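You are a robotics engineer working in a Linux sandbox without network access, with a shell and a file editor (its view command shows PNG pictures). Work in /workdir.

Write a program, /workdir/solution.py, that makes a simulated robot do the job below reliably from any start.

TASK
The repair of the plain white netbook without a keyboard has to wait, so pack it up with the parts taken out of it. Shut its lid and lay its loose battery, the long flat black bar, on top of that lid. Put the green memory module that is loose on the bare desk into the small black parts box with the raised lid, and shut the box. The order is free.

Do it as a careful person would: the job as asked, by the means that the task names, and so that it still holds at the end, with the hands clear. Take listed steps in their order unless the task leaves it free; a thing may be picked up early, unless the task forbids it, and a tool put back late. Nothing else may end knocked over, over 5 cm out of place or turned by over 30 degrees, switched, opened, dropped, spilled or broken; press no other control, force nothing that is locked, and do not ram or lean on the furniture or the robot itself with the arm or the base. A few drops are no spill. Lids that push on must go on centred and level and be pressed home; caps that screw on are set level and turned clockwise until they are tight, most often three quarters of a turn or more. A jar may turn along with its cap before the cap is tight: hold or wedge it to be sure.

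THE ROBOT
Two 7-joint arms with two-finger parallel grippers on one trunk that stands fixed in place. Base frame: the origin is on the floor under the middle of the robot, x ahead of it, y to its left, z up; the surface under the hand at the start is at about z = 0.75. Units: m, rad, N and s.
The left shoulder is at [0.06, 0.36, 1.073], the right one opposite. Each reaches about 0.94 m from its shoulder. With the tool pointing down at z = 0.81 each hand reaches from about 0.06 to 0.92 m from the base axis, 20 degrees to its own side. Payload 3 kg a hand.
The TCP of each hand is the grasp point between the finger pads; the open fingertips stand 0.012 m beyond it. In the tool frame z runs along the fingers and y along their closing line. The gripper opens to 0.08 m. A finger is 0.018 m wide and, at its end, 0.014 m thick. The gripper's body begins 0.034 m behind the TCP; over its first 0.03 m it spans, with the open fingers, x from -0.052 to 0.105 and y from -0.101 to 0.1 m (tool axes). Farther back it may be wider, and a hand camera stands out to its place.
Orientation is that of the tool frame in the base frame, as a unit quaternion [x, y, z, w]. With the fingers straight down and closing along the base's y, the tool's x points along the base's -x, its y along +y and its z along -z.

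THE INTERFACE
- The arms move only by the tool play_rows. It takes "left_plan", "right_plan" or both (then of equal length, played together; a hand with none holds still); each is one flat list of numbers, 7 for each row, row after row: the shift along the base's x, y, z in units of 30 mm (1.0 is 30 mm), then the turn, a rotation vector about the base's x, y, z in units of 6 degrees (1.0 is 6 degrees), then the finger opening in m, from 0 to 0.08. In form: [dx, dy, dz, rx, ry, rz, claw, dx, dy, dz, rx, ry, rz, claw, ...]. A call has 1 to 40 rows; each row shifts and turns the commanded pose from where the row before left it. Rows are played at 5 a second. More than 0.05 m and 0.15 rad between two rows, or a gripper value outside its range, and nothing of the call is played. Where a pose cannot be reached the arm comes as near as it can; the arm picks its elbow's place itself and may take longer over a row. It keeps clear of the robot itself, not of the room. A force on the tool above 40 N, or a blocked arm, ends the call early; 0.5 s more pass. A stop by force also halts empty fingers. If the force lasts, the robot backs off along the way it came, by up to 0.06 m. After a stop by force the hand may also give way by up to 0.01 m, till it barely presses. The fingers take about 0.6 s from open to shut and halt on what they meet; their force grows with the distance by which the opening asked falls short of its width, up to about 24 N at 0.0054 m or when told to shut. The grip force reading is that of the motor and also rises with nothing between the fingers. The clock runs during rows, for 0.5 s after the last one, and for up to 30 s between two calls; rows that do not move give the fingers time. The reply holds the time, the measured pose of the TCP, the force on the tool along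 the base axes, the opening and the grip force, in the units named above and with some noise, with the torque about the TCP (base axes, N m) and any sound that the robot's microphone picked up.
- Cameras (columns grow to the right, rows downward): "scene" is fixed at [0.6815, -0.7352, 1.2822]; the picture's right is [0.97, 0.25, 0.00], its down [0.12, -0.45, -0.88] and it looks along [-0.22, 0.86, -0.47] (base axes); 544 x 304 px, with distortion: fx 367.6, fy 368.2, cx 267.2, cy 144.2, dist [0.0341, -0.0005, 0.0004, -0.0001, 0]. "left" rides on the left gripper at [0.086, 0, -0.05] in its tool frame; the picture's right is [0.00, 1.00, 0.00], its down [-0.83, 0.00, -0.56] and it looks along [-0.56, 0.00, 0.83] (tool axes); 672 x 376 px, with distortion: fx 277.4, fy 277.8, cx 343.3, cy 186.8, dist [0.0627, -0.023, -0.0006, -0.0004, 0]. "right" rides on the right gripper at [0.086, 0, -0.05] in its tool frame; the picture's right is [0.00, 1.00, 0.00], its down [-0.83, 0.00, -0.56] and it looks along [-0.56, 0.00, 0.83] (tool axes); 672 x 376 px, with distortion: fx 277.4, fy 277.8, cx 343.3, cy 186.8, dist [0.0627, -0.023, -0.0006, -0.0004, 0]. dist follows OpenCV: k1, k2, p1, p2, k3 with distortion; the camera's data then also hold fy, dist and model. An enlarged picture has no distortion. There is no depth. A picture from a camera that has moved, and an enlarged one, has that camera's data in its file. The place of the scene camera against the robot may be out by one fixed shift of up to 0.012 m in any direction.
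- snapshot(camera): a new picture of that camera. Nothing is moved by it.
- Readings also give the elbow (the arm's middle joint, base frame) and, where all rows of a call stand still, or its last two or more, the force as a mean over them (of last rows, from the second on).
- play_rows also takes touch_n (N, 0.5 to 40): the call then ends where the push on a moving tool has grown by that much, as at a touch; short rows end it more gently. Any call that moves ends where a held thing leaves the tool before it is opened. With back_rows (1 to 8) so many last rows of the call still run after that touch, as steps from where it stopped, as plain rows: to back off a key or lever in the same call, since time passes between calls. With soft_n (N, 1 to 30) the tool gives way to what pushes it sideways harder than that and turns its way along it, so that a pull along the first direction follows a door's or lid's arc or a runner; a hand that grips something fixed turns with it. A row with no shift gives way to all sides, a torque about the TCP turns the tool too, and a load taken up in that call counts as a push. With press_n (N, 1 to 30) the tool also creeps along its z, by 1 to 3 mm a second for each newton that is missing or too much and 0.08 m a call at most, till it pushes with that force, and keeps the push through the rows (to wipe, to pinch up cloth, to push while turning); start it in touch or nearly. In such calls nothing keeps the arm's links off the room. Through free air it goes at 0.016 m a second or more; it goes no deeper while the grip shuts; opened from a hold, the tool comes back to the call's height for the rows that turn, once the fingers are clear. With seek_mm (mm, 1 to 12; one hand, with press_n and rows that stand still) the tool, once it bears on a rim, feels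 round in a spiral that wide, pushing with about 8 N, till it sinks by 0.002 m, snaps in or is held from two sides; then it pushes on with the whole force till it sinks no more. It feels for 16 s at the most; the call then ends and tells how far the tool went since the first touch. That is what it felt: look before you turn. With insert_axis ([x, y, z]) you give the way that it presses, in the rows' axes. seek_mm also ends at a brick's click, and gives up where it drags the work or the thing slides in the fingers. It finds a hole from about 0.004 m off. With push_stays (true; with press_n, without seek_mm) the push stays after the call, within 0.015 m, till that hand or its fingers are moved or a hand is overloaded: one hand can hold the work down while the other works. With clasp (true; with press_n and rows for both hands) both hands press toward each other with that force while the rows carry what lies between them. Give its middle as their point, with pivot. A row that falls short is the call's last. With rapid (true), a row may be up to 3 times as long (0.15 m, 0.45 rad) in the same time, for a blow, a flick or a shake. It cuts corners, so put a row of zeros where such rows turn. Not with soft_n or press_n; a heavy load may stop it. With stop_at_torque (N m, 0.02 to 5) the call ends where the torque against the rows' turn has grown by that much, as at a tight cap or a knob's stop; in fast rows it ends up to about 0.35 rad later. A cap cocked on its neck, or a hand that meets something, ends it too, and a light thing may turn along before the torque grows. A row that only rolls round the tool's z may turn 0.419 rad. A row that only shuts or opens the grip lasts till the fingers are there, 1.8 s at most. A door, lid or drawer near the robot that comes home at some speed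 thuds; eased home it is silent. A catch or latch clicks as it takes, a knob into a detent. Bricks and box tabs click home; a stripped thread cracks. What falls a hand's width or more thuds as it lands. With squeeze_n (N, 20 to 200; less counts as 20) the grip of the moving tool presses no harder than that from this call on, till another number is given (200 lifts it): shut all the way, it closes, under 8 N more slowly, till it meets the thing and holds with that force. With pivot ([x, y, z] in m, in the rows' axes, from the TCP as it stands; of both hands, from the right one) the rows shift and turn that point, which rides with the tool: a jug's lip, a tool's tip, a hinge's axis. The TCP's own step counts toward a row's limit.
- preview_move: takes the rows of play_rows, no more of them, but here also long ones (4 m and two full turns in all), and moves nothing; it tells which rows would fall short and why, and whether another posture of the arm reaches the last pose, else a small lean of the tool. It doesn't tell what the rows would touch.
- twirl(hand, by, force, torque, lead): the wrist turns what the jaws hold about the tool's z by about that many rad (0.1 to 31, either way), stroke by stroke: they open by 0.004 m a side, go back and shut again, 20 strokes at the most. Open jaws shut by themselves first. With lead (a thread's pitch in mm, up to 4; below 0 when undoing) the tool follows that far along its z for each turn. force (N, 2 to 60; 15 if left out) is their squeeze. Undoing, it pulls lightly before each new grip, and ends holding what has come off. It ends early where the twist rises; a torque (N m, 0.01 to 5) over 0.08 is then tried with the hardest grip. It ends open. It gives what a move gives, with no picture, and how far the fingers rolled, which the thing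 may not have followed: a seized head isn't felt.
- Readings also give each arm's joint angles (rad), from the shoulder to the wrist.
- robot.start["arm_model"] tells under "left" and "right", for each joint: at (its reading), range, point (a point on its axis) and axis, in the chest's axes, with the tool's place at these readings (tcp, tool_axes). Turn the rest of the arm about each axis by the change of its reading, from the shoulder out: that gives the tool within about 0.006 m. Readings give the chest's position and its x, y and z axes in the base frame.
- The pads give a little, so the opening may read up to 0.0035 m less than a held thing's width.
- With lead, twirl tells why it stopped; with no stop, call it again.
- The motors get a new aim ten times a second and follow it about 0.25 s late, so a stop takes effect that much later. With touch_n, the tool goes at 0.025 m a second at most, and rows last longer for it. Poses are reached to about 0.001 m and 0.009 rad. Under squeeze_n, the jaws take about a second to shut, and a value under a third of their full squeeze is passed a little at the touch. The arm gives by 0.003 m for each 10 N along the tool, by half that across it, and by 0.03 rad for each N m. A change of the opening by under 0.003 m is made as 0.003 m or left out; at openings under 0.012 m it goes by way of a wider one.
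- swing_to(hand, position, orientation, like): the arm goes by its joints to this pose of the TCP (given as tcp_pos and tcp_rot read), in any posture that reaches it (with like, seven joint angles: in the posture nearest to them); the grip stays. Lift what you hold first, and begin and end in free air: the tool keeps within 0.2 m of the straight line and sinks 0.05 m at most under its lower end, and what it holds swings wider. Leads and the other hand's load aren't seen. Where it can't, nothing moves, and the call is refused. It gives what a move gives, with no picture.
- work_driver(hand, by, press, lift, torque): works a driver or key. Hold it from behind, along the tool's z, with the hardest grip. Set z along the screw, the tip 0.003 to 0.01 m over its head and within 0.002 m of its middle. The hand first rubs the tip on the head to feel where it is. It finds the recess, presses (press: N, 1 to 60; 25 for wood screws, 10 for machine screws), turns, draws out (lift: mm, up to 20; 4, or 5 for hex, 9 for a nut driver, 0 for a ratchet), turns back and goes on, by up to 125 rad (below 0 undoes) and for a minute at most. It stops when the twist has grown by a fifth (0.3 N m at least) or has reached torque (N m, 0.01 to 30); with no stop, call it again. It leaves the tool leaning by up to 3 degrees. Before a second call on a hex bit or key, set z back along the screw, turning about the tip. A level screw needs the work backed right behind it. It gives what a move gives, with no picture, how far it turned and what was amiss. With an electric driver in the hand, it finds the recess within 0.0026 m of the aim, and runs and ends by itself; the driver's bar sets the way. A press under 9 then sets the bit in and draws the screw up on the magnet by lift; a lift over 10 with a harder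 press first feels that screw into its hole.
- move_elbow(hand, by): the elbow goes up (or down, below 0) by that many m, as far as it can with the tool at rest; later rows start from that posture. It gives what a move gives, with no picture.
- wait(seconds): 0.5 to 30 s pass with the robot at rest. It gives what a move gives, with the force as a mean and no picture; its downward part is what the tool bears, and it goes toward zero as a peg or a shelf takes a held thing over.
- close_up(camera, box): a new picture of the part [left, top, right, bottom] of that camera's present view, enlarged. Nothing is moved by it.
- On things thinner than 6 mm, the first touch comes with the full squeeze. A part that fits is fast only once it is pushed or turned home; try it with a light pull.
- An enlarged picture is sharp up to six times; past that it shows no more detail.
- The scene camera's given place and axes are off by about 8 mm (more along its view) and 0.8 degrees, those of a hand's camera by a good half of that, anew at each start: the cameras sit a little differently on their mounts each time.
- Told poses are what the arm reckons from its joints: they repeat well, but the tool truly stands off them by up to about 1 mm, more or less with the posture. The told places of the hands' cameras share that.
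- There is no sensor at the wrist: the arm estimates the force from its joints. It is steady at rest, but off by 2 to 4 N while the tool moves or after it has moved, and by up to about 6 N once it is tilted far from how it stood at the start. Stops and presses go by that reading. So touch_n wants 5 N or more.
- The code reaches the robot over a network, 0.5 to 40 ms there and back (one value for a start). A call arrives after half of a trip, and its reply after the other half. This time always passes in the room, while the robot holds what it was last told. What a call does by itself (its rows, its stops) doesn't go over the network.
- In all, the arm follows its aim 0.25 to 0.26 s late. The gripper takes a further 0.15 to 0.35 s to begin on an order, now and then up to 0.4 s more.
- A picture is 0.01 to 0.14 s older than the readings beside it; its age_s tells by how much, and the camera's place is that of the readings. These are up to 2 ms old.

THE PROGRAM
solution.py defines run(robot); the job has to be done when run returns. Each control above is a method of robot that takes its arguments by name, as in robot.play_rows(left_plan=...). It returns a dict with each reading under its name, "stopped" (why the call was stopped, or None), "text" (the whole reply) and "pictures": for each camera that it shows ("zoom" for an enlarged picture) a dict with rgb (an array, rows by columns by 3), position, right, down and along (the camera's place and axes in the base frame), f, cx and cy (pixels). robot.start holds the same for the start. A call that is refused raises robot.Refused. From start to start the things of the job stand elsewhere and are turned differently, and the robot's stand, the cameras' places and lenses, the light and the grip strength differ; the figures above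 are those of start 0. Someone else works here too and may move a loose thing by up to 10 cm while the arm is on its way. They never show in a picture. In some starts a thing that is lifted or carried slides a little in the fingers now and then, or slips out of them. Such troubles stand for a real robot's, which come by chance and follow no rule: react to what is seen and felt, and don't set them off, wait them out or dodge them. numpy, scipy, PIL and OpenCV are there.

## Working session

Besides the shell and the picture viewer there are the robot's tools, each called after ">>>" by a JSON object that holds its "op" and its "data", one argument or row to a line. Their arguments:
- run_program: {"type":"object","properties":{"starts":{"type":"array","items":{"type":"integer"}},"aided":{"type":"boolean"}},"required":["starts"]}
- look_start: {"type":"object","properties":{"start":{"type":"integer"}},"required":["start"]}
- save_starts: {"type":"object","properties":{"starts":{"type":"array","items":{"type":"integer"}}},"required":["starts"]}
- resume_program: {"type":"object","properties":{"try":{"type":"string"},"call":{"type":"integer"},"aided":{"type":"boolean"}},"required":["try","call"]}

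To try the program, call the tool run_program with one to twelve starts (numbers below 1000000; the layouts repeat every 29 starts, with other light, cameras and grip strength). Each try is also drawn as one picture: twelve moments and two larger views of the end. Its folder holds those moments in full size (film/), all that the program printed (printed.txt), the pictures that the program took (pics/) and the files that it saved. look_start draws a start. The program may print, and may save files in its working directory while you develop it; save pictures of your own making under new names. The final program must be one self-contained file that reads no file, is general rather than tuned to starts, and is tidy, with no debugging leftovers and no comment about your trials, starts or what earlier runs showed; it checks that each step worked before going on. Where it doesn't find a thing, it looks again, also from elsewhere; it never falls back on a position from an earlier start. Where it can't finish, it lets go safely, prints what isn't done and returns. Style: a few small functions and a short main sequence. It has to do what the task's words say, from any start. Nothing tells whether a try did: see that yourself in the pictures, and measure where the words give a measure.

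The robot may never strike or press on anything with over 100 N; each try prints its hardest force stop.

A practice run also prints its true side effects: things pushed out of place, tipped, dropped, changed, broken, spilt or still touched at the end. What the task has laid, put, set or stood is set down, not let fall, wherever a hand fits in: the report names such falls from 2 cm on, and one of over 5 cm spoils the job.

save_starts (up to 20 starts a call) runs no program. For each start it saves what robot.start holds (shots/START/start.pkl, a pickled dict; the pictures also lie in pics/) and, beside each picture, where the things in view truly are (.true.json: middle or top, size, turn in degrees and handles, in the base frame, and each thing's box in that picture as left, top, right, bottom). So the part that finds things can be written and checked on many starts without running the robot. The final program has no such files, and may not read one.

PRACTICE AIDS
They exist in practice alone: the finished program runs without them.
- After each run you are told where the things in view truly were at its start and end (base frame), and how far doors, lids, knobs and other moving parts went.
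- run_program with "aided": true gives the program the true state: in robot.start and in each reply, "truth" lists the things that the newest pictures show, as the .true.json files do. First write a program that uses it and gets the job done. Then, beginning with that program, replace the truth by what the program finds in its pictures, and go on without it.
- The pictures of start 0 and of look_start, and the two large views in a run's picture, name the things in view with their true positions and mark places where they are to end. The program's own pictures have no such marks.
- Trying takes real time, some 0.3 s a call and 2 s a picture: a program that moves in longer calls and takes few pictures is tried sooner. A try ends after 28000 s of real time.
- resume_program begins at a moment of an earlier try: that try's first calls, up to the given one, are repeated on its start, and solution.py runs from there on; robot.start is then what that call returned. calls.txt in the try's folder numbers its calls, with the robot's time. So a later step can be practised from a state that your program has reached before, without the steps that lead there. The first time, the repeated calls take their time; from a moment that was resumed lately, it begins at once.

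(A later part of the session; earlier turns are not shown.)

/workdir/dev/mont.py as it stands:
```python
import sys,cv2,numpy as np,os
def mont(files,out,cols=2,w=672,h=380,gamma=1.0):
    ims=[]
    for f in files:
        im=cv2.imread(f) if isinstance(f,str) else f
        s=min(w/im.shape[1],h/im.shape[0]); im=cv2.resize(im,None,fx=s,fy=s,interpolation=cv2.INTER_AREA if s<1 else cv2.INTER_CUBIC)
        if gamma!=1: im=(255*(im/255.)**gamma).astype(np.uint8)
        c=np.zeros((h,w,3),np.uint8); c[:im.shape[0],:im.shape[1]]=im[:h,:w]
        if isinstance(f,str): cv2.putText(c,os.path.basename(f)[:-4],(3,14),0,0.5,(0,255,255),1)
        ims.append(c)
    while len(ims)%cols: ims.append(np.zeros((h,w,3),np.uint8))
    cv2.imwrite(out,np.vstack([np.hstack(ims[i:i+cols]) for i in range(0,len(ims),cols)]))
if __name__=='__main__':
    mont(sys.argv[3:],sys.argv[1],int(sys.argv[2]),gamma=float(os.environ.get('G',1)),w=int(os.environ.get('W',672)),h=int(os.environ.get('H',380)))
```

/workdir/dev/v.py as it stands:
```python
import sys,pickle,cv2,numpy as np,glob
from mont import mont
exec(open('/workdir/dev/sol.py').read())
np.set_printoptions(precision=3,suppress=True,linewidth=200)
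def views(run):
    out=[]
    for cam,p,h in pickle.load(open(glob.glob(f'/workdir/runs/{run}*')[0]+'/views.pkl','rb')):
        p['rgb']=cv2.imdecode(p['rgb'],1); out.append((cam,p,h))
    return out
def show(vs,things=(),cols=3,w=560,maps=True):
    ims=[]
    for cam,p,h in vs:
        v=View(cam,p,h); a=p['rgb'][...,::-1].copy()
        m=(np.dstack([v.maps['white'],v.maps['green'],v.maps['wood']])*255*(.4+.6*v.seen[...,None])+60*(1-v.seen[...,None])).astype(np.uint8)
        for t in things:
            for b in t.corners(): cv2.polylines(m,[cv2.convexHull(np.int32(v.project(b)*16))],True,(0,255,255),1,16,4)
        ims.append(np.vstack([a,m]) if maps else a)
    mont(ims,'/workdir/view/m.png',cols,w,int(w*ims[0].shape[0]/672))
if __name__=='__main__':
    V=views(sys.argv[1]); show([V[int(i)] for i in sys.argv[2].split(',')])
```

>>> {"op": "run_program", "data": {
  "starts": [201,202,203,204]
}}

```text
start 201: the program ran to its end; ended at 388 s after 130 calls; force stops 0; side effects: none; picture: runs/010_start201/film.png
truly, at the start (base frame, m): plain netbook lid middle [0.448, 0.272, 0.843], turned to 134.3 degrees (shut 0.0, open 115.0); netbook battery middle [0.55, -0.225, 0.759], turned 0.0 degrees; plain netbook middle [0.32, 0.202, 0.761], turned -61.0 degrees; memory module middle [0.34, -0.15, 0.752], turned -90.0 degrees; parts box middle [0.81, -0.062, 0.767], turned 157.0 degrees; parts box lid middle [0.783, -0.123, 0.836], turned to 99.9 degrees (shut 0.0, open 105.0); disc lid middle [0.689, 0.232, 0.865], turned to -0.0 degrees (shut 0.0, open 80.0); volume dial middle [0.678, 0.322, 0.869], turned to 60.0 degrees (shut 0.0, open 240.0); tuning dial middle [0.678, 0.142, 0.869], turned to 60.0 degrees (shut 0.0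, open 240.0); mode switch middle [0.705, 0.329, 0.866], slid to 0.0 (shut 0.0, open 0.018); play button middle [0.706, 0.144, 0.863], slid to -0.0 (shut 0.0, open 0.002); carrying handle middle [0.754, 0.232, 0.85], turned to -0.0 degrees (shut 0.0, open 90.0); cd radio middle [0.682, 0.232, 0.806], turned -90.0 degrees; power supply switch middle [0.721, -0.397, 0.837], turned to -12.0 degrees (shut -12.0, open 12.0); cross bit middle [0.58, -0.265, 0.758], turned -90.0 degrees; wire loop middle [0.688, -0.158, 0.752], turned -90.0 degrees
truly, at the end (base frame, m): plain netbook lid middle [0.318, 0.2, 0.783], turned to -0.0 degrees (shut 0.0, open 115.0); netbook battery middle [0.316, 0.199, 0.797], turned 90.0 degrees; plain netbook middle [0.318, 0.2, 0.761], turned -62.0 degrees; memory module middle [0.813, -0.049, 0.76], turned -98.0 degrees; parts box middle [0.81, -0.061, 0.767], turned 156.0 degrees; parts box lid middle [0.81, -0.06, 0.784], turned to -0.0 degrees (shut 0.0, open 105.0); toothbrush middle [0.392, -0.533, 0.756], turned 21.0 degrees; dusting brush middle [0.368, -0.481, 0.756], turned 23.0 degrees; long flat screwdriver middle [0.434, -0.566, 0.763], turned 30.0 degrees; charging plug middle [0.586, -0.46, 0.756], turned 8.0 degrees; screw tin middle [0.393, -0.286, 0.764], turned -90.0 degrees; volume dial middle [0.678, 0.322, 0.869], turned to 60.0 degrees (shut 0.0, open 240.0); precision screwdriver middle [0.58, -0.334, 0.761], turned -90.0 degrees; voltage dial middle [0.723, -0.472, 0.842], turned to 0.0 degrees (shut 0.0, open 240.0); spare netbook keyboard middle [0.335, -0.78, 0.752], turned -86.0 degrees; power supply switch middle [0.721, -0.397, 0.837], turned to -12.0 degrees (shut -12.0, open 12.0)
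truly, parts that move: plain netbook lid turns from 0 (shut) to 115 (open) degrees: 134.3 at the start, -0 to 134.3 on the way, -0 at the end; parts box lid turns from 0 (shut) to 105 (open) degrees: 99.9 at the start, -0 to 100.1 on the way, -0 at the end; disc lid turns from 0 (shut) to 80 (open) degrees: -0 at the start, -0 to -0 on the way, -0 at the end; volume dial turns from 0 (shut) to 240 (open) degrees: 60 at the start, 60 to 60 on the way, 60 at the end; tuning dial turns from 0 (shut) to 240 (open) degrees: 60 at the start, 60 to 60 on the way, 60 at the end; mode switch slides from 0 (shut) to 18 (open) mm: 0 at the start, 0 to 0 on the way, 0 at the end; play button slides from 0 (shut) to 2 (open) mm: -0 at the start, -0 to -0 on the way, -0 at the end; carrying handle turns from 0 (shut) to 90 (open) degrees: -0 at the start, -0 to -0 on the way, -0 at the end

start 202: the program ran to its end; ended at 793 s after 273 calls; force stops 0; side effects: none; picture: runs/010_start202/film.png
truly, at the start (base frame, m): plain netbook lid middle [0.448, 0.272, 0.843], turned to 134.3 degrees (shut 0.0, open 115.0); netbook battery middle [0.55, -0.225, 0.759], turned 0.0 degrees; plain netbook middle [0.32, 0.202, 0.761], turned -61.0 degrees; memory module middle [0.34, -0.15, 0.752], turned -90.0 degrees; parts box middle [0.769, -0.024, 0.765], turned 42.0 degrees; parts box lid middle [0.725, 0.025, 0.835], turned to 100.0 degrees (shut 0.0, open 105.0); disc lid middle [0.689, 0.232, 0.865], turned to -0.0 degrees (shut 0.0, open 80.0); tuning dial middle [0.678, 0.142, 0.869], turned to 60.0 degrees (shut 0.0, open 240.0); volume dial middle [0.678, 0.322, 0.869], turned to 60.0 degrees (shut 0.0, open 240.0); play button middle [0.706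, 0.144, 0.863], slid to -0.0 (shut 0.0, open 0.002); mode switch middle [0.705, 0.329, 0.866], slid to 0.0 (shut 0.0, open 0.018); carrying handle middle [0.754, 0.232, 0.85], turned to -0.0 degrees (shut 0.0, open 90.0); cd radio middle [0.682, 0.232, 0.806], turned -90.0 degrees; power supply switch middle [0.721, -0.397, 0.837], turned to -12.0 degrees (shut -12.0, open 12.0); cross bit middle [0.58, -0.265, 0.758], turned -90.0 degrees; stickered netbook lid middle [0.498, -0.032, 0.782], turned to -0.0 degrees (shut 0.0, open 115.0)
truly, at the end (base frame, m): plain netbook lid middle [0.317, 0.2, 0.783], turned to -0.0 degrees (shut 0.0, open 115.0); netbook battery middle [0.319, 0.199, 0.797], turned 111.0 degrees; plain netbook middle [0.318, 0.2, 0.761], turned -62.0 degrees; memory module middle [0.3, -0.201, 0.752], turned -86.0 degrees; parts box middle [0.771, -0.026, 0.765], turned 42.0 degrees; parts box lid middle [0.726, 0.023, 0.835], turned to 99.8 degrees (shut 0.0, open 105.0); toothbrush middle [0.392, -0.533, 0.756], turned 21.0 degrees; dusting brush middle [0.368, -0.481, 0.756], turned 23.0 degrees; long flat screwdriver middle [0.434, -0.566, 0.763], turned 30.0 degrees; charging plug middle [0.586, -0.46, 0.756], turned 8.0 degrees; screw tin middle [0.393, -0.286, 0.764], turned -90.0 degrees; volume dial middle [0.678, 0.322, 0.869], turned to 60.0 degrees (shut 0.0, open 240.0); precision screwdriver middle [0.58, -0.334, 0.761], turned -90.0 degrees; voltage dial middle [0.723, -0.472, 0.842], turned to 0.0 degrees (shut 0.0, open 240.0); spare netbook keyboard middle [0.335, -0.78, 0.752], turned -86.0 degrees; power supply switch middle [0.721, -0.397, 0.837], turned to -12.0 degrees (shut -12.0, open 12.0)
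truly, parts that move: plain netbook lid turns from 0 (shut) to 115 (open) degrees: 134.3 at the start, -0 to 134.3 on the way, -0 at the end; parts box lid turns from 0 (shut) to 105 (open) degrees: 100 at the start, 99.8 to 100 on the way, 99.8 at the end; disc lid turns from 0 (shut) to 80 (open) degrees: -0 at the start, -0 to -0 on the way, -0 at the end; tuning dial turns from 0 (shut) to 240 (open) degrees: 60 at the start, 60 to 60 on the way, 60 at the end; volume dial turns from 0 (shut) to 240 (open) degrees: 60 at the start, 60 to 60 on the way, 60 at the end; play button slides from 0 (shut) to 2 (open) mm: -0 at the start, -0 to -0 on the way, -0 at the end; mode switch slides from 0 (shut) to 18 (open) mm: 0 at the start, 0 to 0 on the way, 0 at the end; carrying handle turns from 0 (shut) to 90 (open) degrees: -0 at the start, -0 to -0 on the way, -0 at the end
Setback: the netbook seems to have moved
Setback: the grip missed the memory module
Setback: something is in the way of the memory module
Setback: something is in the way of the memory module
Setback: the right hand touched nothing
Setback: the right hand touched nothing
Not done: put the memory module into the box
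Not done: shut the box

start 203: the program ran to its end; ended at 698 s after 244 calls; force stops 1, the hardest at 40 N; side effects: none; picture: runs/010_start203/film.png
truly, at the start (base frame, m): plain netbook lid middle [0.448, 0.272, 0.843], turned to 134.3 degrees (shut 0.0, open 115.0); netbook battery middle [0.55, -0.225, 0.759], turned 0.0 degrees; plain netbook middle [0.32, 0.202, 0.761], turned -61.0 degrees; memory module middle [0.34, -0.15, 0.752], turned -90.0 degrees; parts box middle [0.734, -0.015, 0.765], turned 65.0 degrees; parts box lid middle [0.674, 0.013, 0.835], turned to 100.0 degrees (shut 0.0, open 105.0); volume dial middle [0.678, 0.322, 0.869], turned to 60.0 degrees (shut 0.0, open 240.0); mode switch middle [0.705, 0.329, 0.866], slid to 0.0 (shut 0.0, open 0.018); disc lid middle [0.689, 0.232, 0.865], turned to -0.0 degrees (shut 0.0, open 80.0); tuning dial middle [0.678, 0.142, 0.869], turned to 60.0 degrees (shut 0.0, open 240.0); carrying handle middle [0.754, 0.232, 0.85], turned to -0.0 degrees (shut 0.0, open 90.0); cd radio middle [0.682, 0.232, 0.806], turned -90.0 degrees; play button middle [0.706, 0.144, 0.863], slid to -0.0 (shut 0.0, open 0.002); stickered netbook lid middle [0.498, -0.032, 0.782], turned to -0.0 degrees (shut 0.0, open 115.0); wire loop middle [0.688, -0.158, 0.752], turned -90.0 degrees; stickered netbook top cover middle [0.493, -0.033, 0.765], turned -80.0 degrees
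truly, at the end (base frame, m): plain netbook lid middle [0.318, 0.2, 0.783], turned to -0.0 degrees (shut 0.0, open 115.0); netbook battery middle [0.318, 0.201, 0.797], turned 133.0 degrees; plain netbook middle [0.318, 0.2, 0.761], turned -62.0 degrees; parts box middle [0.736, -0.014, 0.765], turned 64.0 degrees; parts box lid middle [0.736, -0.014, 0.783], turned to -0.0 degrees (shut 0.0, open 105.0); toothbrush middle [0.392, -0.533, 0.756], turned 21.0 degrees; dusting brush middle [0.368, -0.481, 0.756], turned 23.0 degrees; long flat screwdriver middle [0.434, -0.566, 0.763], turned 30.0 degrees; charging plug middle [0.586, -0.46, 0.756], turned 8.0 degrees; screw tin middle [0.393, -0.286, 0.764], turned -90.0 degrees; volume dial middle [0.678, 0.322, 0.869], turned to 60.0 degrees (shut 0.0, open 240.0); precision screwdriver middle [0.58, -0.334, 0.761], turned -90.0 degrees; voltage dial middle [0.723, -0.472, 0.842], turned to 0.0 degrees (shut 0.0, open 240.0); spare netbook keyboard middle [0.335, -0.78, 0.752], turned -86.0 degrees; mode switch middle [0.705, 0.329, 0.866], slid to 0.0 (shut 0.0, open 0.018); power supply switch middle [0.721, -0.397, 0.837], turned to -12.0 degrees (shut -12.0, open 12.0)
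truly, parts that move: plain netbook lid turns from 0 (shut) to 115 (open) degrees: 134.3 at the start, -0 to 134.3 on the way, -0 at the end; parts box lid turns from 0 (shut) to 105 (open) degrees: 100 at the start, -0 to 100 on the way, -0 at the end; volume dial turns from 0 (shut) to 240 (open) degrees: 60 at the start, 60 to 60 on the way, 60 at the end; mode switch slides from 0 (shut) to 18 (open) mm: 0 at the start, 0 to 0 on the way, 0 at the end; disc lid turns from 0 (shut) to 80 (open) degrees: -0 at the start, -0 to -0 on the way, -0 at the end; tuning dial turns from 0 (shut) to 240 (open) degrees: 60 at the start, 60 to 60 on the way, 60 at the end; carrying handle turns from 0 (shut) to 90 (open) degrees: -0 at the start, -0 to -0 on the way, -0 at the end; play button slides from 0 (shut) to 2 (open) mm: -0 at the start, -0 to -0 on the way, -0 at the end
Setback: the grip missed the battery
Setback: the grip missed the battery
Setback: the parts box seems to have moved
Setback: the right hand touched nothing
Setback: the right hand touched nothing

start 204: the program ran to its end; ended at 949 s after 333 calls; force stops 0; side effects: none; picture: runs/010_start204/film.png
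truly, at the start (base frame, m): plain netbook lid middle [0.448, 0.322, 0.843], turned to 134.3 degrees (shut 0.0, open 115.0); netbook battery middle [0.55, -0.175, 0.759], turned 0.0 degrees; plain netbook middle [0.32, 0.252, 0.761], turned -61.0 degrees; memory module middle [0.34, -0.1, 0.752], turned -90.0 degrees; parts box middle [0.811, 0.061, 0.768], turned 3.0 degrees; parts box lid middle [0.804, 0.127, 0.838], turned to 100.0 degrees (shut 0.0, open 105.0); volume dial middle [0.678, 0.372, 0.869], turned to 60.0 degrees (shut 0.0, open 240.0); disc lid middle [0.689, 0.282, 0.865], turned to -0.0 degrees (shut 0.0, open 80.0); mode switch middle [0.705, 0.379, 0.866], slid to 0.0 (shut 0.0, open 0.018); tuning dial middle [0.678, 0.192, 0.869], turned to 60.0 degrees (shut 0.0, open 240.0); play button middle [0.706, 0.194, 0.863], slid to -0.0 (shut 0.0, open 0.002); carrying handle middle [0.754, 0.282, 0.85], turned to -0.0 degrees (shut 0.0, open 90.0); cd radio middle [0.682, 0.282, 0.806], turned -90.0 degrees; power supply switch middle [0.721, -0.347, 0.837], turned to -12.0 degrees (shut -12.0, open 12.0); cross bit middle [0.58, -0.215, 0.758], turned -90.0 degrees; wire loop middle [0.688, -0.108, 0.752], turned -90.0 degrees
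truly, at the end (base frame, m): plain netbook lid middle [0.317, 0.249, 0.783], turned to -0.0 degrees (shut 0.0, open 115.0); netbook battery middle [0.317, 0.249, 0.797], turned 130.0 degrees; plain netbook middle [0.318, 0.249, 0.761], turned -62.0 degrees; memory module middle [0.691, 0.016, 0.752], turned -99.0 degrees; parts box middle [0.81, 0.06, 0.768], turned 3.0 degrees; parts box lid middle [0.803, 0.119, 0.839], turned to 92.6 degrees (shut 0.0, open 105.0); toothbrush middle [0.392, -0.483, 0.756], turned 21.0 degrees; long flat screwdriver middle [0.434, -0.516, 0.763], turned 30.0 degrees; dusting brush middle [0.368, -0.431, 0.756], turned 23.0 degrees; volume dial middle [0.678, 0.372, 0.869], turned to 60.0 degrees (shut 0.0, open 240.0); spare netbook keyboard middle [0.335, -0.73, 0.752], turned -86.0 degrees; charging plug middle [0.586, -0.41, 0.756], turned 8.0 degrees; carton flap middle [0.581, -0.793, 0.848], turned to -0.0 degrees (shut 0.0, open 120.0); plain netbook top cover middle [0.313, 0.247, 0.765], turned -62.0 degrees; voltage dial middle [0.723, -0.422, 0.842], turned to 0.0 degrees (shut 0.0, open 240.0); screw tin middle [0.393, -0.236, 0.764], turned -90.0 degrees
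truly, parts that move: plain netbook lid turns from 0 (shut) to 115 (open) degrees: 134.3 at the start, -0 to 134.3 on the way, -0 at the end; parts box lid turns from 0 (shut) to 105 (open) degrees: 100 at the start, 92.6 to 100 on the way, 92.6 at the end; volume dial turns from 0 (shut) to 240 (open) degrees: 60 at the start, 60 to 60 on the way, 60 at the end; disc lid turns from 0 (shut) to 80 (open) degrees: -0 at the start, -0 to -0 on the way, -0 at the end; mode switch slides from 0 (shut) to 18 (open) mm: 0 at the start, 0 to 0 on the way, 0 at the end; tuning dial turns from 0 (shut) to 240 (open) degrees: 60 at the start, 60 to 60 on the way, 60 at the end; play button slides from 0 (shut) to 2 (open) mm: -0 at the start, -0 to -0 on the way, -0 at the end; carrying handle turns from 0 (shut) to 90 (open) degrees: -0 at the start, -0 to -0 on the way, -0 at the end
Setback: something is in the way of the battery
Setback: the netbook seems to have moved
Setback: something is in the way of the memory module
Setback: the parts box seems to have moved
Setback: the left arm stopped: stopped in row 10 (left hand): the held thing left the tool; the commanded pose is now the measured one
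Setback: something is in the way of the memory module
Setback: something is in the way of the memory module
Not done: put the memory module into the box
Not done: shut the box
```

```bash
cd /workdir/runs; cat > /workdir/dev/lg.sh <<'E'
#!/bin/bash
grep -v " view \|plan_grip\|plan_drop\|plan_shut" /workdir/runs/*_start$1/log.txt | grep -v "} at .* None  $" | sed 's/stopped in row \([0-9]*\) ([a-z]* hand): the force on the tool.\{0,25\}/TOUCH\1/; s/{.touch_n.: \([0-9]*\)}/tn\1/; s/  */ /g; s/memory //; s/parts //' | cut -c1-${2:-170}
E
chmod +x /workdir/dev/lg.sh; /workdir/dev/lg.sh 202
```

```text
 20 find netbook 6 views r 0.48 -> 214 [ 0.32 0.204 0.751 5.213 -0. 0.003 2.345]
 30 find netbook 3 views r 0.13 -> 228 [ 0.32 0.203 0.752 5.207 0. -0.006 2.341]
 46 confirm netbook here -29 [ 0. 0. 0. 0.041 0. -0. 0.001]
 47 find netbook 1 views r 0.12 -> 0 [0.32 0.305 0.752 1.885 0. 0. 2.341]
 47 PRINT Setback: the netbook seems to have moved
 55 find netbook 3 views r 0.13 -> 246 [ 0.32 0.202 0.752 5.208 -0.004 -0.005 2.329]
 64 confirm netbook here -29 [ 0. 0. 0. 0.033 0. -0. 0.001]
 80 play left t 125.5 tn14 at [ 0.32 0.202 0.802 0.344 -0.199 -0.13 ] F [-1.5, 2.1, 4.9] open 0.0 TOUCH14
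 89 find netbook 3 views r 0.13 -> 209 [ 0.318 0.201 0.752 5.201 0.008 -0.004 -0.016]
 92 find battery 6 views r 0.48 -> 151 [ 0.551 -0.226 0.746 3.138 0.003 0. 0. ]
 102 find battery 3 views r 0.13 -> 153 [ 0.552 -0.225 0.74 0.002 0.002 -0. -0. ]
 112 confirm battery here 34 [ 0.002 -0.002 0.001 -0.002 -0.005 0. 0. ]
 113 find battery 1 views r 0.12 -> 32 [ 0.554 -0.227 0.741 0.001 -0.004 0.001 -0. ]
 115 play right t 182.2 tn6 at [ 0.552 -0.226 0.762 0.004 -0. 0.004] F [0.6, 0.8, 1.1] open 0.0699 TOUCH12
 123 confirm netbook here 13 [ 0.003 0.002 0. 0.01 0. -0. -0.007]
 126 play right t 201.9 tn6 at [ 0.319 0.201 0.803 1.939 0.002 -0.001] F [0.7, 0.8, -0.8] open 0.046 TOUCH13
 139 find netbook 3 views r 0.13 -> 208 [ 0.318 0.201 0.752 5.202 0.009 -0.004 -0.019]
 140 find battery 3 views r 0.13 -> 143 [0.319 0.199 0.792 1.931 0.001 0.001 0. ]
 143 find box 6 views r 0.48 -> 171 [ 0.77 -0.025 0.75 0.73 -0.004 0.003 1.743]
 163 find box 6 views r 0.13 -> 242 [ 0.77 -0.023 0.75 0.727 0.003 0.002 1.754]
 166 find module 6 views r 0.48 -> 38 [ 0.338 -0.15 0.737 1.59 0.002 -0. 0. ]
 175 find module 3 views r 0.13 -> 67 [ 0.343 -0.15 0.735 1.565 0. -0. 0. ]
 185 confirm module here 36 [ 0. 0.004 0.001 0.003 0.001 0.002 -0. ]
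 186 find module 1 views r 0.12 -> 36 [ 0.343 -0.147 0.739 1.577 0. 0.005 0. ]
 188 play right t 304.3 tn6 at [ 0.343 -0.17 0.765 1.559 0. 0. ] F [0.0, 0.4, 1.7] open 0.0538 TOUCH10
 192 PRINT Setback: the grip missed the module
 214 find box 6 views r 0.13 -> 244 [ 0.77 -0.023 0.75 0.725 -0. 0.009 1.757]
 223 find module 3 views r 0.13 -> 32 [ 0.293 -0.203 0.737 1.617 0.001 0.001 -0. ]
 235 confirm module here 34 [ 0.003 0.004 0.01 -0.01 -0. -0.001 0. ]
 236 find module 1 views r 0.12 -> 34 [ 0.295 -0.2 0.747 1.607 -0. -0.001 -0. ]
 239 play left t 394.8 tn6 at [ 0.293 -0.203 0.762 -1.528 -0.003 -0. ] F [0.1, 1.9, 2.0] open 0.0541 TOUCH13
 248 confirm box here 52 [-0.004 0.006 0.006 0.003 0.001 0.001 0. ]
 248 find box 1 views r 0.12 -> 24 [ 0.766 -0.017 0.756 0.725 0.001 0.002 1.635]
 252 play left t 414.4 tn6 at [ 0.774 -0.023 0.832 -0.832 0.192 -0.028] F [-2.4, 1.7, 2.3] open 0.0299 TOUCH12
 252 PRINT Setback: something is in the way of the module
 262 play left t 433.1 tn6 at [ 0.294 -0.203 0.762 -1.528 0.001 -0.001] F [0.5, 1.0, 2.5] open 0.0299 TOUCH14
 281 find box 6 views r 0.13 -> 247 [ 0.77 -0.023 0.749 0.727 -0.001 0.01 1.758]
 289 find module 3 views r 0.13 -> 66 [ 0.295 -0.201 0.733 1.618 0.001 0.001 -0. ]
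 301 confirm module here 30 [ 0.002 0.001 0.01 -0.003 0. -0. -0. ]
 302 find module 1 views r 0.12 -> 30 [ 0.297 -0.2 0.744 1.616 0. -0. -0. ]
 304 play left t 517.0 tn6 at [ 0.296 -0.202 0.762 -1.52 0.004 0.002] F [-0.2, 0.2, 1.9] open 0.0538 TOUCH12
 311 confirm box here 54 [-0.003 0.006 0.006 0.002 0.001 0.001 0. ]
 312 find box 1 views r 0.12 -> 56 [ 0.766 -0.017 0.756 0.729 0.001 0.002 1.758]
 315 play left t 535.2 tn6 at [ 0.772 -0.024 0.831 -0.837 0.171 -0.039] F [-1.8, 2.3, -1.4] open 0.0299 TOUCH12
 315 PRINT Setback: something is in the way of the module
 323 play left t 549.6 tn6 at [ 0.297 -0.203 0.762 -1.518 0.007 0.002] F [-1.0, 1.8, 2.6] open 0.0299 TOUCH13
 342 find box 6 views r 0.13 -> 234 [ 0.77 -0.023 0.749 0.728 -0.004 0.012 1.762]
 350 find module 3 views r 0.13 -> 67 [ 0.298 -0.201 0.734 1.626 0.001 0.001 0. ]
 360 confirm module here 32 [ 0.002 0.003 -0.001 -0.001 0. -0. -0. ]
 361 find module 1 views r 0.12 -> 32 [ 0.3 -0.199 0.733 1.626 0. -0. 0. ]
 363 play right t 627.2 tn6 at [ 0.297 -0.181 0.762 1.622 -0.006 -0. ] F [-0.4, 1.2, -0.1] open 0.0538 TOUCH11
 370 confirm box here 54 [ 0.002 0.001 -0.003 0.006 0.002 -0.004 -0.032]
 371 find box 1 views r 0.12 -> 54 [ 0.772 -0.022 0.746 0.738 0.002 -0.003 1.708]
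 378 PRINT Setback: the right hand touched nothing
 386 play right t 666.2 tn6 at [ 0.297 -0.18 0.764 1.632 -0. 0.003] F [0.5, -0.6, -0.7] open 0.0299 TOUCH11
 403 find box 6 views r 0.13 -> 244 [ 0.771 -0.025 0.749 0.727 -0.003 0.009 1.757]
 411 find module 3 views r 0.13 -> 67 [ 0.301 -0.201 0.735 1.638 0. 0.001 -0. ]
 419 confirm module here 32 [ 0.002 0.002 -0.002 -0.005 0. 0. -0. ]
 419 find module 1 views r 0.12 -> 32 [ 0.302 -0.199 0.733 1.631 0. -0. -0. ]
 421 play right t 744.9 tn6 at [ 0.299 -0.181 0.762 1.636 0.001 -0.001] F [0.4, 0.7, -0.1] open 0.0538 TOUCH12
 428 confirm box here 48 [ 0.003 -0. -0.003 0.008 0.002 -0.002 -0.015]
 429 find box 1 views r 0.12 -> 49 [ 0.773 -0.024 0.746 0.738 0.003 -0.002 1.725]
 435 PRINT Setback: the right hand touched nothing
 435 PRINT Not done: put the module into the box
 435 PRINT Not done: shut the box
 444 play right t 783.5 tn6 at [ 0.298 -0.181 0.764 1.633 0.001 0.001] F [0.5, -0.3, -1.8] open 0.0299 TOUCH11
 448 end
```

```bash
cd /workdir/runs; grep -n "plan_drop\|plan_grip\| play " 010_start202/log.txt | sed -n '/^[0-9]*: *35[0-9]/,/^[0-9]*: *38[0-9]/p' | cut -c1-170; /workdir/dev/lg.sh 203 | tail -n +8 | grep -v "1 views"; /workdir/dev/lg.sh 204 | tail -n +8| grep -v "1 views"
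```

```text
205:  350 plan_grip left 0 1.12 [ 0.298 -0.201  0.762  4.768  0.     0.   ] 0.054
206:  351    plan_drop 3.09 [ 0.772 -0.025  0.776 -0.834  0.173 -0.044] gap 0.004 margin 0.017 spare 0.024
207:  351 plan_grip left -0.02 1.32 [ 0.299 -0.221  0.762  4.768  0.     0.   ] 0.054
208:  352    plan_drop 3.16 [ 0.785 -0.034  0.783 -0.834  0.245 -0.075] gap 0.004 margin 0.021 spare 0.022
209:  352 plan_grip left 0.02 1.32 [ 0.297 -0.181  0.762  4.768  0.     0.   ] 0.054
210:  352    plan_drop 4.69 [ 0.758 -0.009  0.773 -0.716  0.098  0.037] gap 0.000 margin 0.018 spare 0.024
211:  352 plan_grip right 0 4.61 [ 0.298 -0.201  0.762  1.626  0.     0.   ] 0.054
212:  353    plan_drop 0.54 [ 0.774 -0.024  0.775  2.327 -0.003  0.178] gap 0.016 margin 0.020 spare 0.025
213:  353 plan_grip right -0.02 1.96 [ 0.297 -0.181  0.762  1.626  0.     0.   ] 0.054
214:  354    plan_drop 1.51 [ 0.764 -0.014  0.788  2.348 -0.107  0.337] gap 0.014 margin 0.018 spare 0.024
215:  354 plan_grip right 0.02 9.73 [ 0.297 -0.181  0.762  4.768  0.     0.   ] 0.054
216:  355    plan_drop 0.28 [ 0.785 -0.036  0.773  2.3    0.091  0.03 ] gap 0.022 margin 0.021 spare 0.025
217:  360 play right t 620.3 {'touch_n': 8} at [ 0.298 -0.181  0.832  1.63   0.003  0.   ] F [0.2, -0.2, -0.5] open 0.0538 None  
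221:  362 play right t 624.4 {'touch_n': 6} at [ 0.297 -0.181  0.777  1.622 -0.006 -0.   ] F [0.7, 1.1, -0.7] open 0.0538 None  
222:  363 play right t 627.2 {'touch_n': 6} at [ 0.297 -0.181  0.762  1.622 -0.006 -0.   ] F [-0.4, 1.2, -0.1] open 0.0538 stopped in row 11 (right hand): the force on th
223:  364 play right t 629.4 {} at [ 0.297 -0.181  0.762  1.63  -0.006 -0.   ] F [0.9, 0.5, -1.2] open 0.0299 None  
224:  365 play right t 632.9 {} at [ 0.297 -0.181  0.837  1.629  0.004  0.002] F [-0.5, 0.8, -0.6] open 0.0299 None  
225:  370 play right t 639.6 {} at [ 0.765 -0.012  0.927  2.346 -0.108  0.34 ] F [1.0, -0.1, -2.0] open 0.0299 None  
229:  375 play right t 646.5 {'touch_n': 6} at [ 0.764 -0.014  0.801  2.346 -0.108  0.34 ] F [0.8, -0.1, -0.5] open 0.0299 None  
230:  378 play right t 650.4 {'touch_n': 6} at [ 0.764 -0.014  0.78   2.352 -0.105  0.327] F [-1.3, 0.6, 2.4] open 0.0299 None  
232:  380 play right t 653.7 {} at [ 0.763 -0.014  0.924  2.352 -0.11   0.331] F [0.8, 0.2, -0.1] open 0.0299 None  
 83 find battery 3 views r 0.13 -> 152 [ 0.551 -0.226 0.753 0.004 0.003 0. -0. ]
 94 confirm battery here 26 [-0.005 0.004 0.003 0.002 -0.005 0. 0. ]
 96 play right t 153.6 tn6 at [ 0.572 -0.226 0.781 -0.002 0.002 -0. ] F [0.0, -0.3, 0.3] open 0.0699 TOUCH7
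 99 PRINT Setback: the grip missed the battery
 108 find netbook 3 views r 0.13 -> 212 [ 0.318 0.2 0.751 5.203 0.005 -0.007 -0.026]
 117 find battery 3 views r 0.13 -> 129 [ 0.524 -0.211 0.756 0.004 0.002 0. 0. ]
 128 confirm battery here 23 [-0.002 0.004 -0.001 0.009 -0.001 -0. -0. ]
 129 play right t 216.4 tn6 at [ 0.523 -0.21 0.8 0.004 0.004 0.006] F [0.4, 0.8, -0.8] open 0.0699 TOUCH5
 133 PRINT Setback: the grip missed the battery
 143 find netbook 3 views r 0.13 -> 212 [ 0.318 0.2 0.751 5.204 0.005 -0.007 -0.023]
 152 find battery 3 views r 0.13 -> 101 [ 0.524 -0.21 0.755 0.003 0.004 0.001 0. ]
 162 confirm battery here 20 [-0.004 0.004 -0. 0.008 -0.001 0. 0. ]
 166 play right t 281.9 tn6 at [ 0.544 -0.211 0.772 0.004 -0.002 0.002] F [0.4, 0.7, -0.4] open 0.058 TOUCH8
 174 confirm netbook here 7 [ 0.007 0.004 -0. 0.003 -0.001 -0. -0.015]
 178 play right t 300.5 tn6 at [ 0.305 0.216 0.813 2.319 0. -0. ] F [0.8, 1.6, -2.3] open 0.0458 TOUCH7
 191 find netbook 3 views r 0.13 -> 211 [ 0.317 0.199 0.751 2.062 0.001 -0.01 -0.011]
 192 find battery 3 views r 0.13 -> 142 [ 0.317 0.2 0.786 2.316 0.006 -0.006 0. ]
 194 find box 6 views r 0.48 -> 114 [ 0.734 -0.014 0.752 1.134 0.006 0.004 1.73 ]
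 216 find box 6 views r 0.13 -> 190 [ 0.734 -0.015 0.752 1.133 -0.01 0.01 1.763]
 218 find module 6 views r 0.48 -> 34 [ 0.33 -0.152 0.74 1.579 0.001 -0. -0. ]
 228 find module 3 views r 0.13 -> 68 [ 0.342 -0.151 0.742 1.58 -0. 0. 0. ]
 238 confirm module here 38 [-0.006 -0.001 0.008 -0.007 0. 0.003 -0. ]
 240 play right t 402.1 tn6 at [ 0.342 -0.171 0.763 1.585 0.001 0.004] F [1.7, 0.8, -0.7] open 0.054 TOUCH12
 247 confirm box here 41 [ 0.004 -0.008 0.007 0.009 0.006 -0.001 -0.036]
 256 play right t 423.5 tn6 at [ 0.751 -0.023 0.77 2.706 -0.005 0.005] F [1.1, 2.3, -2.8] open 0.0298 TOUCH15
 276 find box 6 views r 0.13 -> 210 [ 0.733 -0.016 0.751 1.131 -0.008 0.009 1.761]
 278 find module 6 views r 0.13 -> 118 [ 0.733 -0.014 0.759 2.705 -0.001 -0.001 0. ]
 280 find box 6 views r 0.13 -> 141 [ 0.734 -0.016 0.751 1.128 -0.003 -0.005 1.42 ]
 289 confirm box here -26 [ 0.013 -0.014 0.009 -0.083 -0.001 -0.004 0.298]
 290 PRINT Setback: the box seems to have moved
 308 find box 6 views r 0.13 -> 210 [ 0.734 -0.016 0.751 1.131 -0.011 0.01 1.764]
 317 confirm box here -25 [-0. -0.007 -0.003 0.048 -0. -0.001 0.01 ]
 327 play right t 549.6 tn14 at [ 0.734 -0.015 0.796 2.673 0.003 -0.003] F [0.9, 0.7, 8.4] open 0.0 None CLICK 
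 327 PRINT Setback: the right hand touched nothing
 346 find box 6 views r 0.13 -> 46 [ 0.735 -0.016 0.753 1.132 -0.004 0.001 1.477]
 355 confirm box here -57 [-0.002 -0.005 0.012 -0.042 0. -0. -0.088]
 363 PRINT Setback: the right hand touched nothing
 381 find box 6 views r 0.13 -> 27 [ 0.735 -0.015 0.754 1.132 -0.005 0.003 1.463]
 383 find box 6 views r 0.13 -> 318 [ 0.736 -0.015 0.752 1.128 -0.003 -0.004 0.016]
 392 confirm box here 64 [ 0.002 -0.007 0.004 0.017 0. 0.004 0.034]
 397 play right t 691.2 tn14 at [ 0.737 -0.014 0.798 2.659 0.003 0.003] F [0.9, 0.4, -0.2] open 0.0 TOUCH17
 400 end
 85 find battery 3 views r 0.13 -> 153 [ 0.549 -0.174 0.749 0.003 0.005 -0.001 -0. ]
 97 confirm battery here 35 [-0.003 -0.003 0.002 -0. -0.004 0.001 0. ]
 100 play right t 155.8 tn6 at [ 0.57 -0.173 0.771 0.002 -0.002 -0.006] F [-0.9, 0.1, 2.3] open 0.07 TOUCH8
 108 confirm netbook here 4 [0.004 0.002 0.001 0.01 0. 0. 0.022]
 113 play right t 176.7 tn6 at [ 0.313 0.269 0.817 1.702 -0.001 -0.004] F [-0.9, -0.1, 0.7] open 0.0455 TOUCH5
 113 PRINT Setback: something is in the way of the battery
 122 play right t 193.9 tn6 at [ 0.57 -0.173 0.779 0.002 -0.002 -0.002] F [-1.1, -0.4, 0.3] open 0.0455 TOUCH8
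 133 find netbook 3 views r 0.13 -> 209 [ 0.317 0.249 0.751 5.201 0.005 -0.008 -0.035]
 143 find battery 3 views r 0.13 -> 141 [ 0.548 -0.173 0.749 0.003 0.009 -0. -0. ]
 153 confirm battery here 29 [-0.001 -0.003 0.002 -0. -0.006 0. 0. ]
 156 play right t 256.2 tn6 at [ 0.567 -0.173 0.762 0.006 0. 0. ] F [-1.6, -2.1, 2.5] open 0.0696 TOUCH12
 164 confirm netbook here -15 [-0.004 -0.002 0. 0.005 -0. -0. 0.02 ]
 165 PRINT Setback: the netbook seems to have moved
 177 play right t 288.7 tn6 at [ 0.568 -0.173 0.765 0.004 0.004 0.004] F [-0.7, 1.1, 0.1] open 0.0459 TOUCH13
 189 find netbook 3 views r 0.13 -> 209 [ 0.317 0.249 0.751 5.201 0.003 -0.006 -0.03 ]
 198 find battery 3 views r 0.13 -> 155 [ 0.551 -0.172 0.75 0.007 0.002 -0.001 -0. ]
 210 confirm battery here 33 [-0.003 -0.003 0.001 0.001 -0.004 0. 0. ]
 213 play right t 350.8 tn6 at [ 0.571 -0.171 0.771 0.006 0.002 -0.006] F [0.9, 0.7, 1.5] open 0.07 TOUCH8
 222 confirm netbook here -20 [-0.003 -0.001 0. 0.004 -0. -0. 0.017]
 225 play right t 368.7 tn6 at [ 0.304 0.265 0.812 2.264 -0.003 0.004] F [-1.6, -0.5, 0.4] open 0.0455 TOUCH7
 237 find netbook 3 views r 0.13 -> 207 [ 0.318 0.249 0.751 5.202 0.004 -0.006 -0.03 ]
 238 find battery 3 views r 0.13 -> 143 [ 0.317 0.248 0.787 2.261 0.003 -0.003 0. ]
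 241 find box 6 views r 0.48 -> 113 [0.811 0.063 0.753 0.072 0.019 0.002 1.73 ]
 259 find box 6 views r 0.13 -> 214 [ 0.812 0.062 0.753 6.342 0.038 -0.001 1.735]
 261 find module 6 views r 0.48 -> 24 [ 0.333 -0.098 0.744 1.633 0.001 -0. -0. ]
 269 find module 3 views r 0.13 -> 68 [ 0.341 -0.099 0.741 1.579 -0. -0. -0. ]
 280 confirm module here 46 [ 0.004 -0.003 0.002 -0. -0. -0.002 0. ]
 283 play left t 478.1 tn6 at [ 0.341 -0.119 0.762 -1.564 0.001 -0.001] F [0.0, 0.0, 0.5] open 0.0538 TOUCH14
 293 confirm box here 29 [ 0.004 0.001 0.002 -0.004 0. 0.002 0. ]
 296 play left t 495.3 tn6 at [ 0.816 0.046 0.855 -1.505 0.178 -0.153] F [1.0, 1.3, -0.9] open 0.0297 TOUCH7
 296 PRINT Setback: something is in the way of the module
 304 play left t 510.5 tn6 at [ 0.341 -0.119 0.768 -1.559 -0.001 -0.001] F [-0.2, 1.2, 0.8] open 0.0297 TOUCH9
 321 find box 6 views r 0.13 -> 216 [ 0.812 0.062 0.752 0.061 0.037 -0.002 1.712]
 330 find module 3 views r 0.13 -> 68 [ 0.342 -0.099 0.741 1.596 -0. 0. -0. ]
 341 confirm module here 27 [ 0.005 -0.006 -0.002 -0.011 0. 0. -0. ]
 344 play left t 594.4 tn6 at [ 0.343 -0.098 0.762 -1.55 0.003 0. ] F [0.1, 2.8, 0.9] open 0.0538 TOUCH12
 351 confirm box here -26 [ 0.004 0.001 0.003 -0.01 0.001 0.001 -0.018]
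 352 PRINT Setback: the box seems to have moved
 355 play left t 612.2 {} at [ 0.665 0.012 0.916 -1.508 0.122 -0.057] F [1.2, 0.1, 0.4] open 0.0092 stopped in row 10 (left hand): the held thing left the tool; the comma
 355 PRINT Setback: the left arm stopped: stopped in row 10 (left hand): the held thing left the tool; the commanded pose is now the measured one
 370 find box 6 views r 0.13 -> 223 [0.812 0.062 0.753 0.062 0.035 0.002 1.72 ]
 378 find module 3 views r 0.13 -> 0 [ 0.468 -0.013 0.87 0.314 0. 0. 0. ]
 385 find module 3 views r 0.13 -> -16 [0.468 0.019 0.87 2.409 0. 0. 0. ]
 401 find module 6 views r 0.48 -> 46 [ 0.69 0.017 0.752 1.414 -0.001 0. -0. ]
 418 find module 6 views r 0.13 -> 123 [0.691 0.016 0.741 1.414 0.001 0. 0. ]
 428 confirm module here 32 [ 0.005 -0.004 -0.002 0.017 0. 0.002 -0. ]
 431 play left t 779.9 tn6 at [ 0.689 -0.003 0.763 -1.727 0. 0.006] F [-0.1, 0.0, -0.9] open 0.0541 TOUCH13
 436 confirm box here 26 [ 0.005 0.002 0.003 -0.008 0. 0.003 0. ]
 439 play left t 794.8 tn6 at [ 0.815 0.047 0.838 -1.5 0.179 -0.131] F [-0.6, 2.5, 2.0] open 0.0297 TOUCH9
 439 PRINT Setback: something is in the way of the module
 445 play left t 805.7 tn6 at [ 0.688 -0.003 0.778 -1.727 0.001 -0.004] F [0.7, 1.5, 0.5] open 0.0 stopped in row 12 (left hand): the held thing left the tool; the comma 
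 462 find box 6 views r 0.13 -> 212 [ 0.811 0.062 0.752 6.342 0.04 -0.001 1.646]
 479 find module 6 views r 0.13 -> 126 [0.691 0.017 0.742 1.4 0. 0. 0. ]
 489 confirm module here 30 [ 0.004 -0.004 0. 0.014 0. 0.001 0. ]
 492 play left t 910.2 tn6 at [ 0.688 -0.003 0.763 -1.739 0. 0.006] F [0.2, 1.8, 0.7] open 0.0541 TOUCH12
 497 confirm box here 28 [ 0.004 0.001 0.003 -0.005 0. 0.002 -0.012]
 500 play left t 924.5 tn6 at [ 0.814 0.045 0.834 -1.51 0.204 -0.082] F [0.8, 1.5, 1.1] open 0.0297 TOUCH9
 500 PRINT Setback: something is in the way of the module
 500 PRINT Not done: put the module into the box
 500 PRINT Not done: shut the box
 508 play left t 938.7 tn6 at [ 0.688 -0.004 0.763 -1.744 0.004 0.008] F [-0.5, 1.6, -0.1] open 0.0297 TOUCH14
 511 end
```

```bash
cd /workdir/dev; grep -h "stopped" ../runs/010_start203/log.txt | grep -v "changed by" | cut -c1-200; grep -n -i "stop" ../runs/010_start203/calls.txt | grep -v "changed by" | cut -c1-250 | head -5; grep "plan_grip" ../runs/010_start203/log.txt | head -12 | grep right | cut -c1-100; I=$(grep -B1 "confirm parts\|confirm mem" ../runs/010_start204/log.txt | grep view | awk '{print $3}' | paste -sd,); echo $I; python3 - <<E
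from v import *
V=views('010_start204'); show([V[i] for i in ($I)],cols=4,w=450,maps=False)
E
```

```text
  240 play right t 402.1 {'touch_n': 6} at [ 0.342 -0.171  0.763  1.585  0.001  0.004] F [1.7, 0.8, -0.7] open 0.054 stopped in row 12 (right hand): the force on the tool passed its limit  
   85 plan_grip right 0 1.17 [ 0.551 -0.226  0.765  0.004  0.     0.   ] 0.07
   86 plan_grip right -0.02 0.85 [ 0.571 -0.226  0.765  0.004  0.     0.   ] 0.07
   88 plan_grip right 0.02 3.73 [ 0.571 -0.226  0.765  3.146  0.     0.   ] 0.07
  119 plan_grip right 0 4.03 [ 0.524 -0.211  0.768  0.004  0.     0.   ] 0.07
  120 plan_grip right -0.02 4.05 [ 0.544 -0.21   0.768  0.004  0.     0.   ] 0.057999999999999996
  120 plan_grip right 0.02 4.94 [ 0.544 -0.21   0.768  3.146  0.     0.   ] 0.057999999999999996
46,47,57,58,83,84,97,98
```

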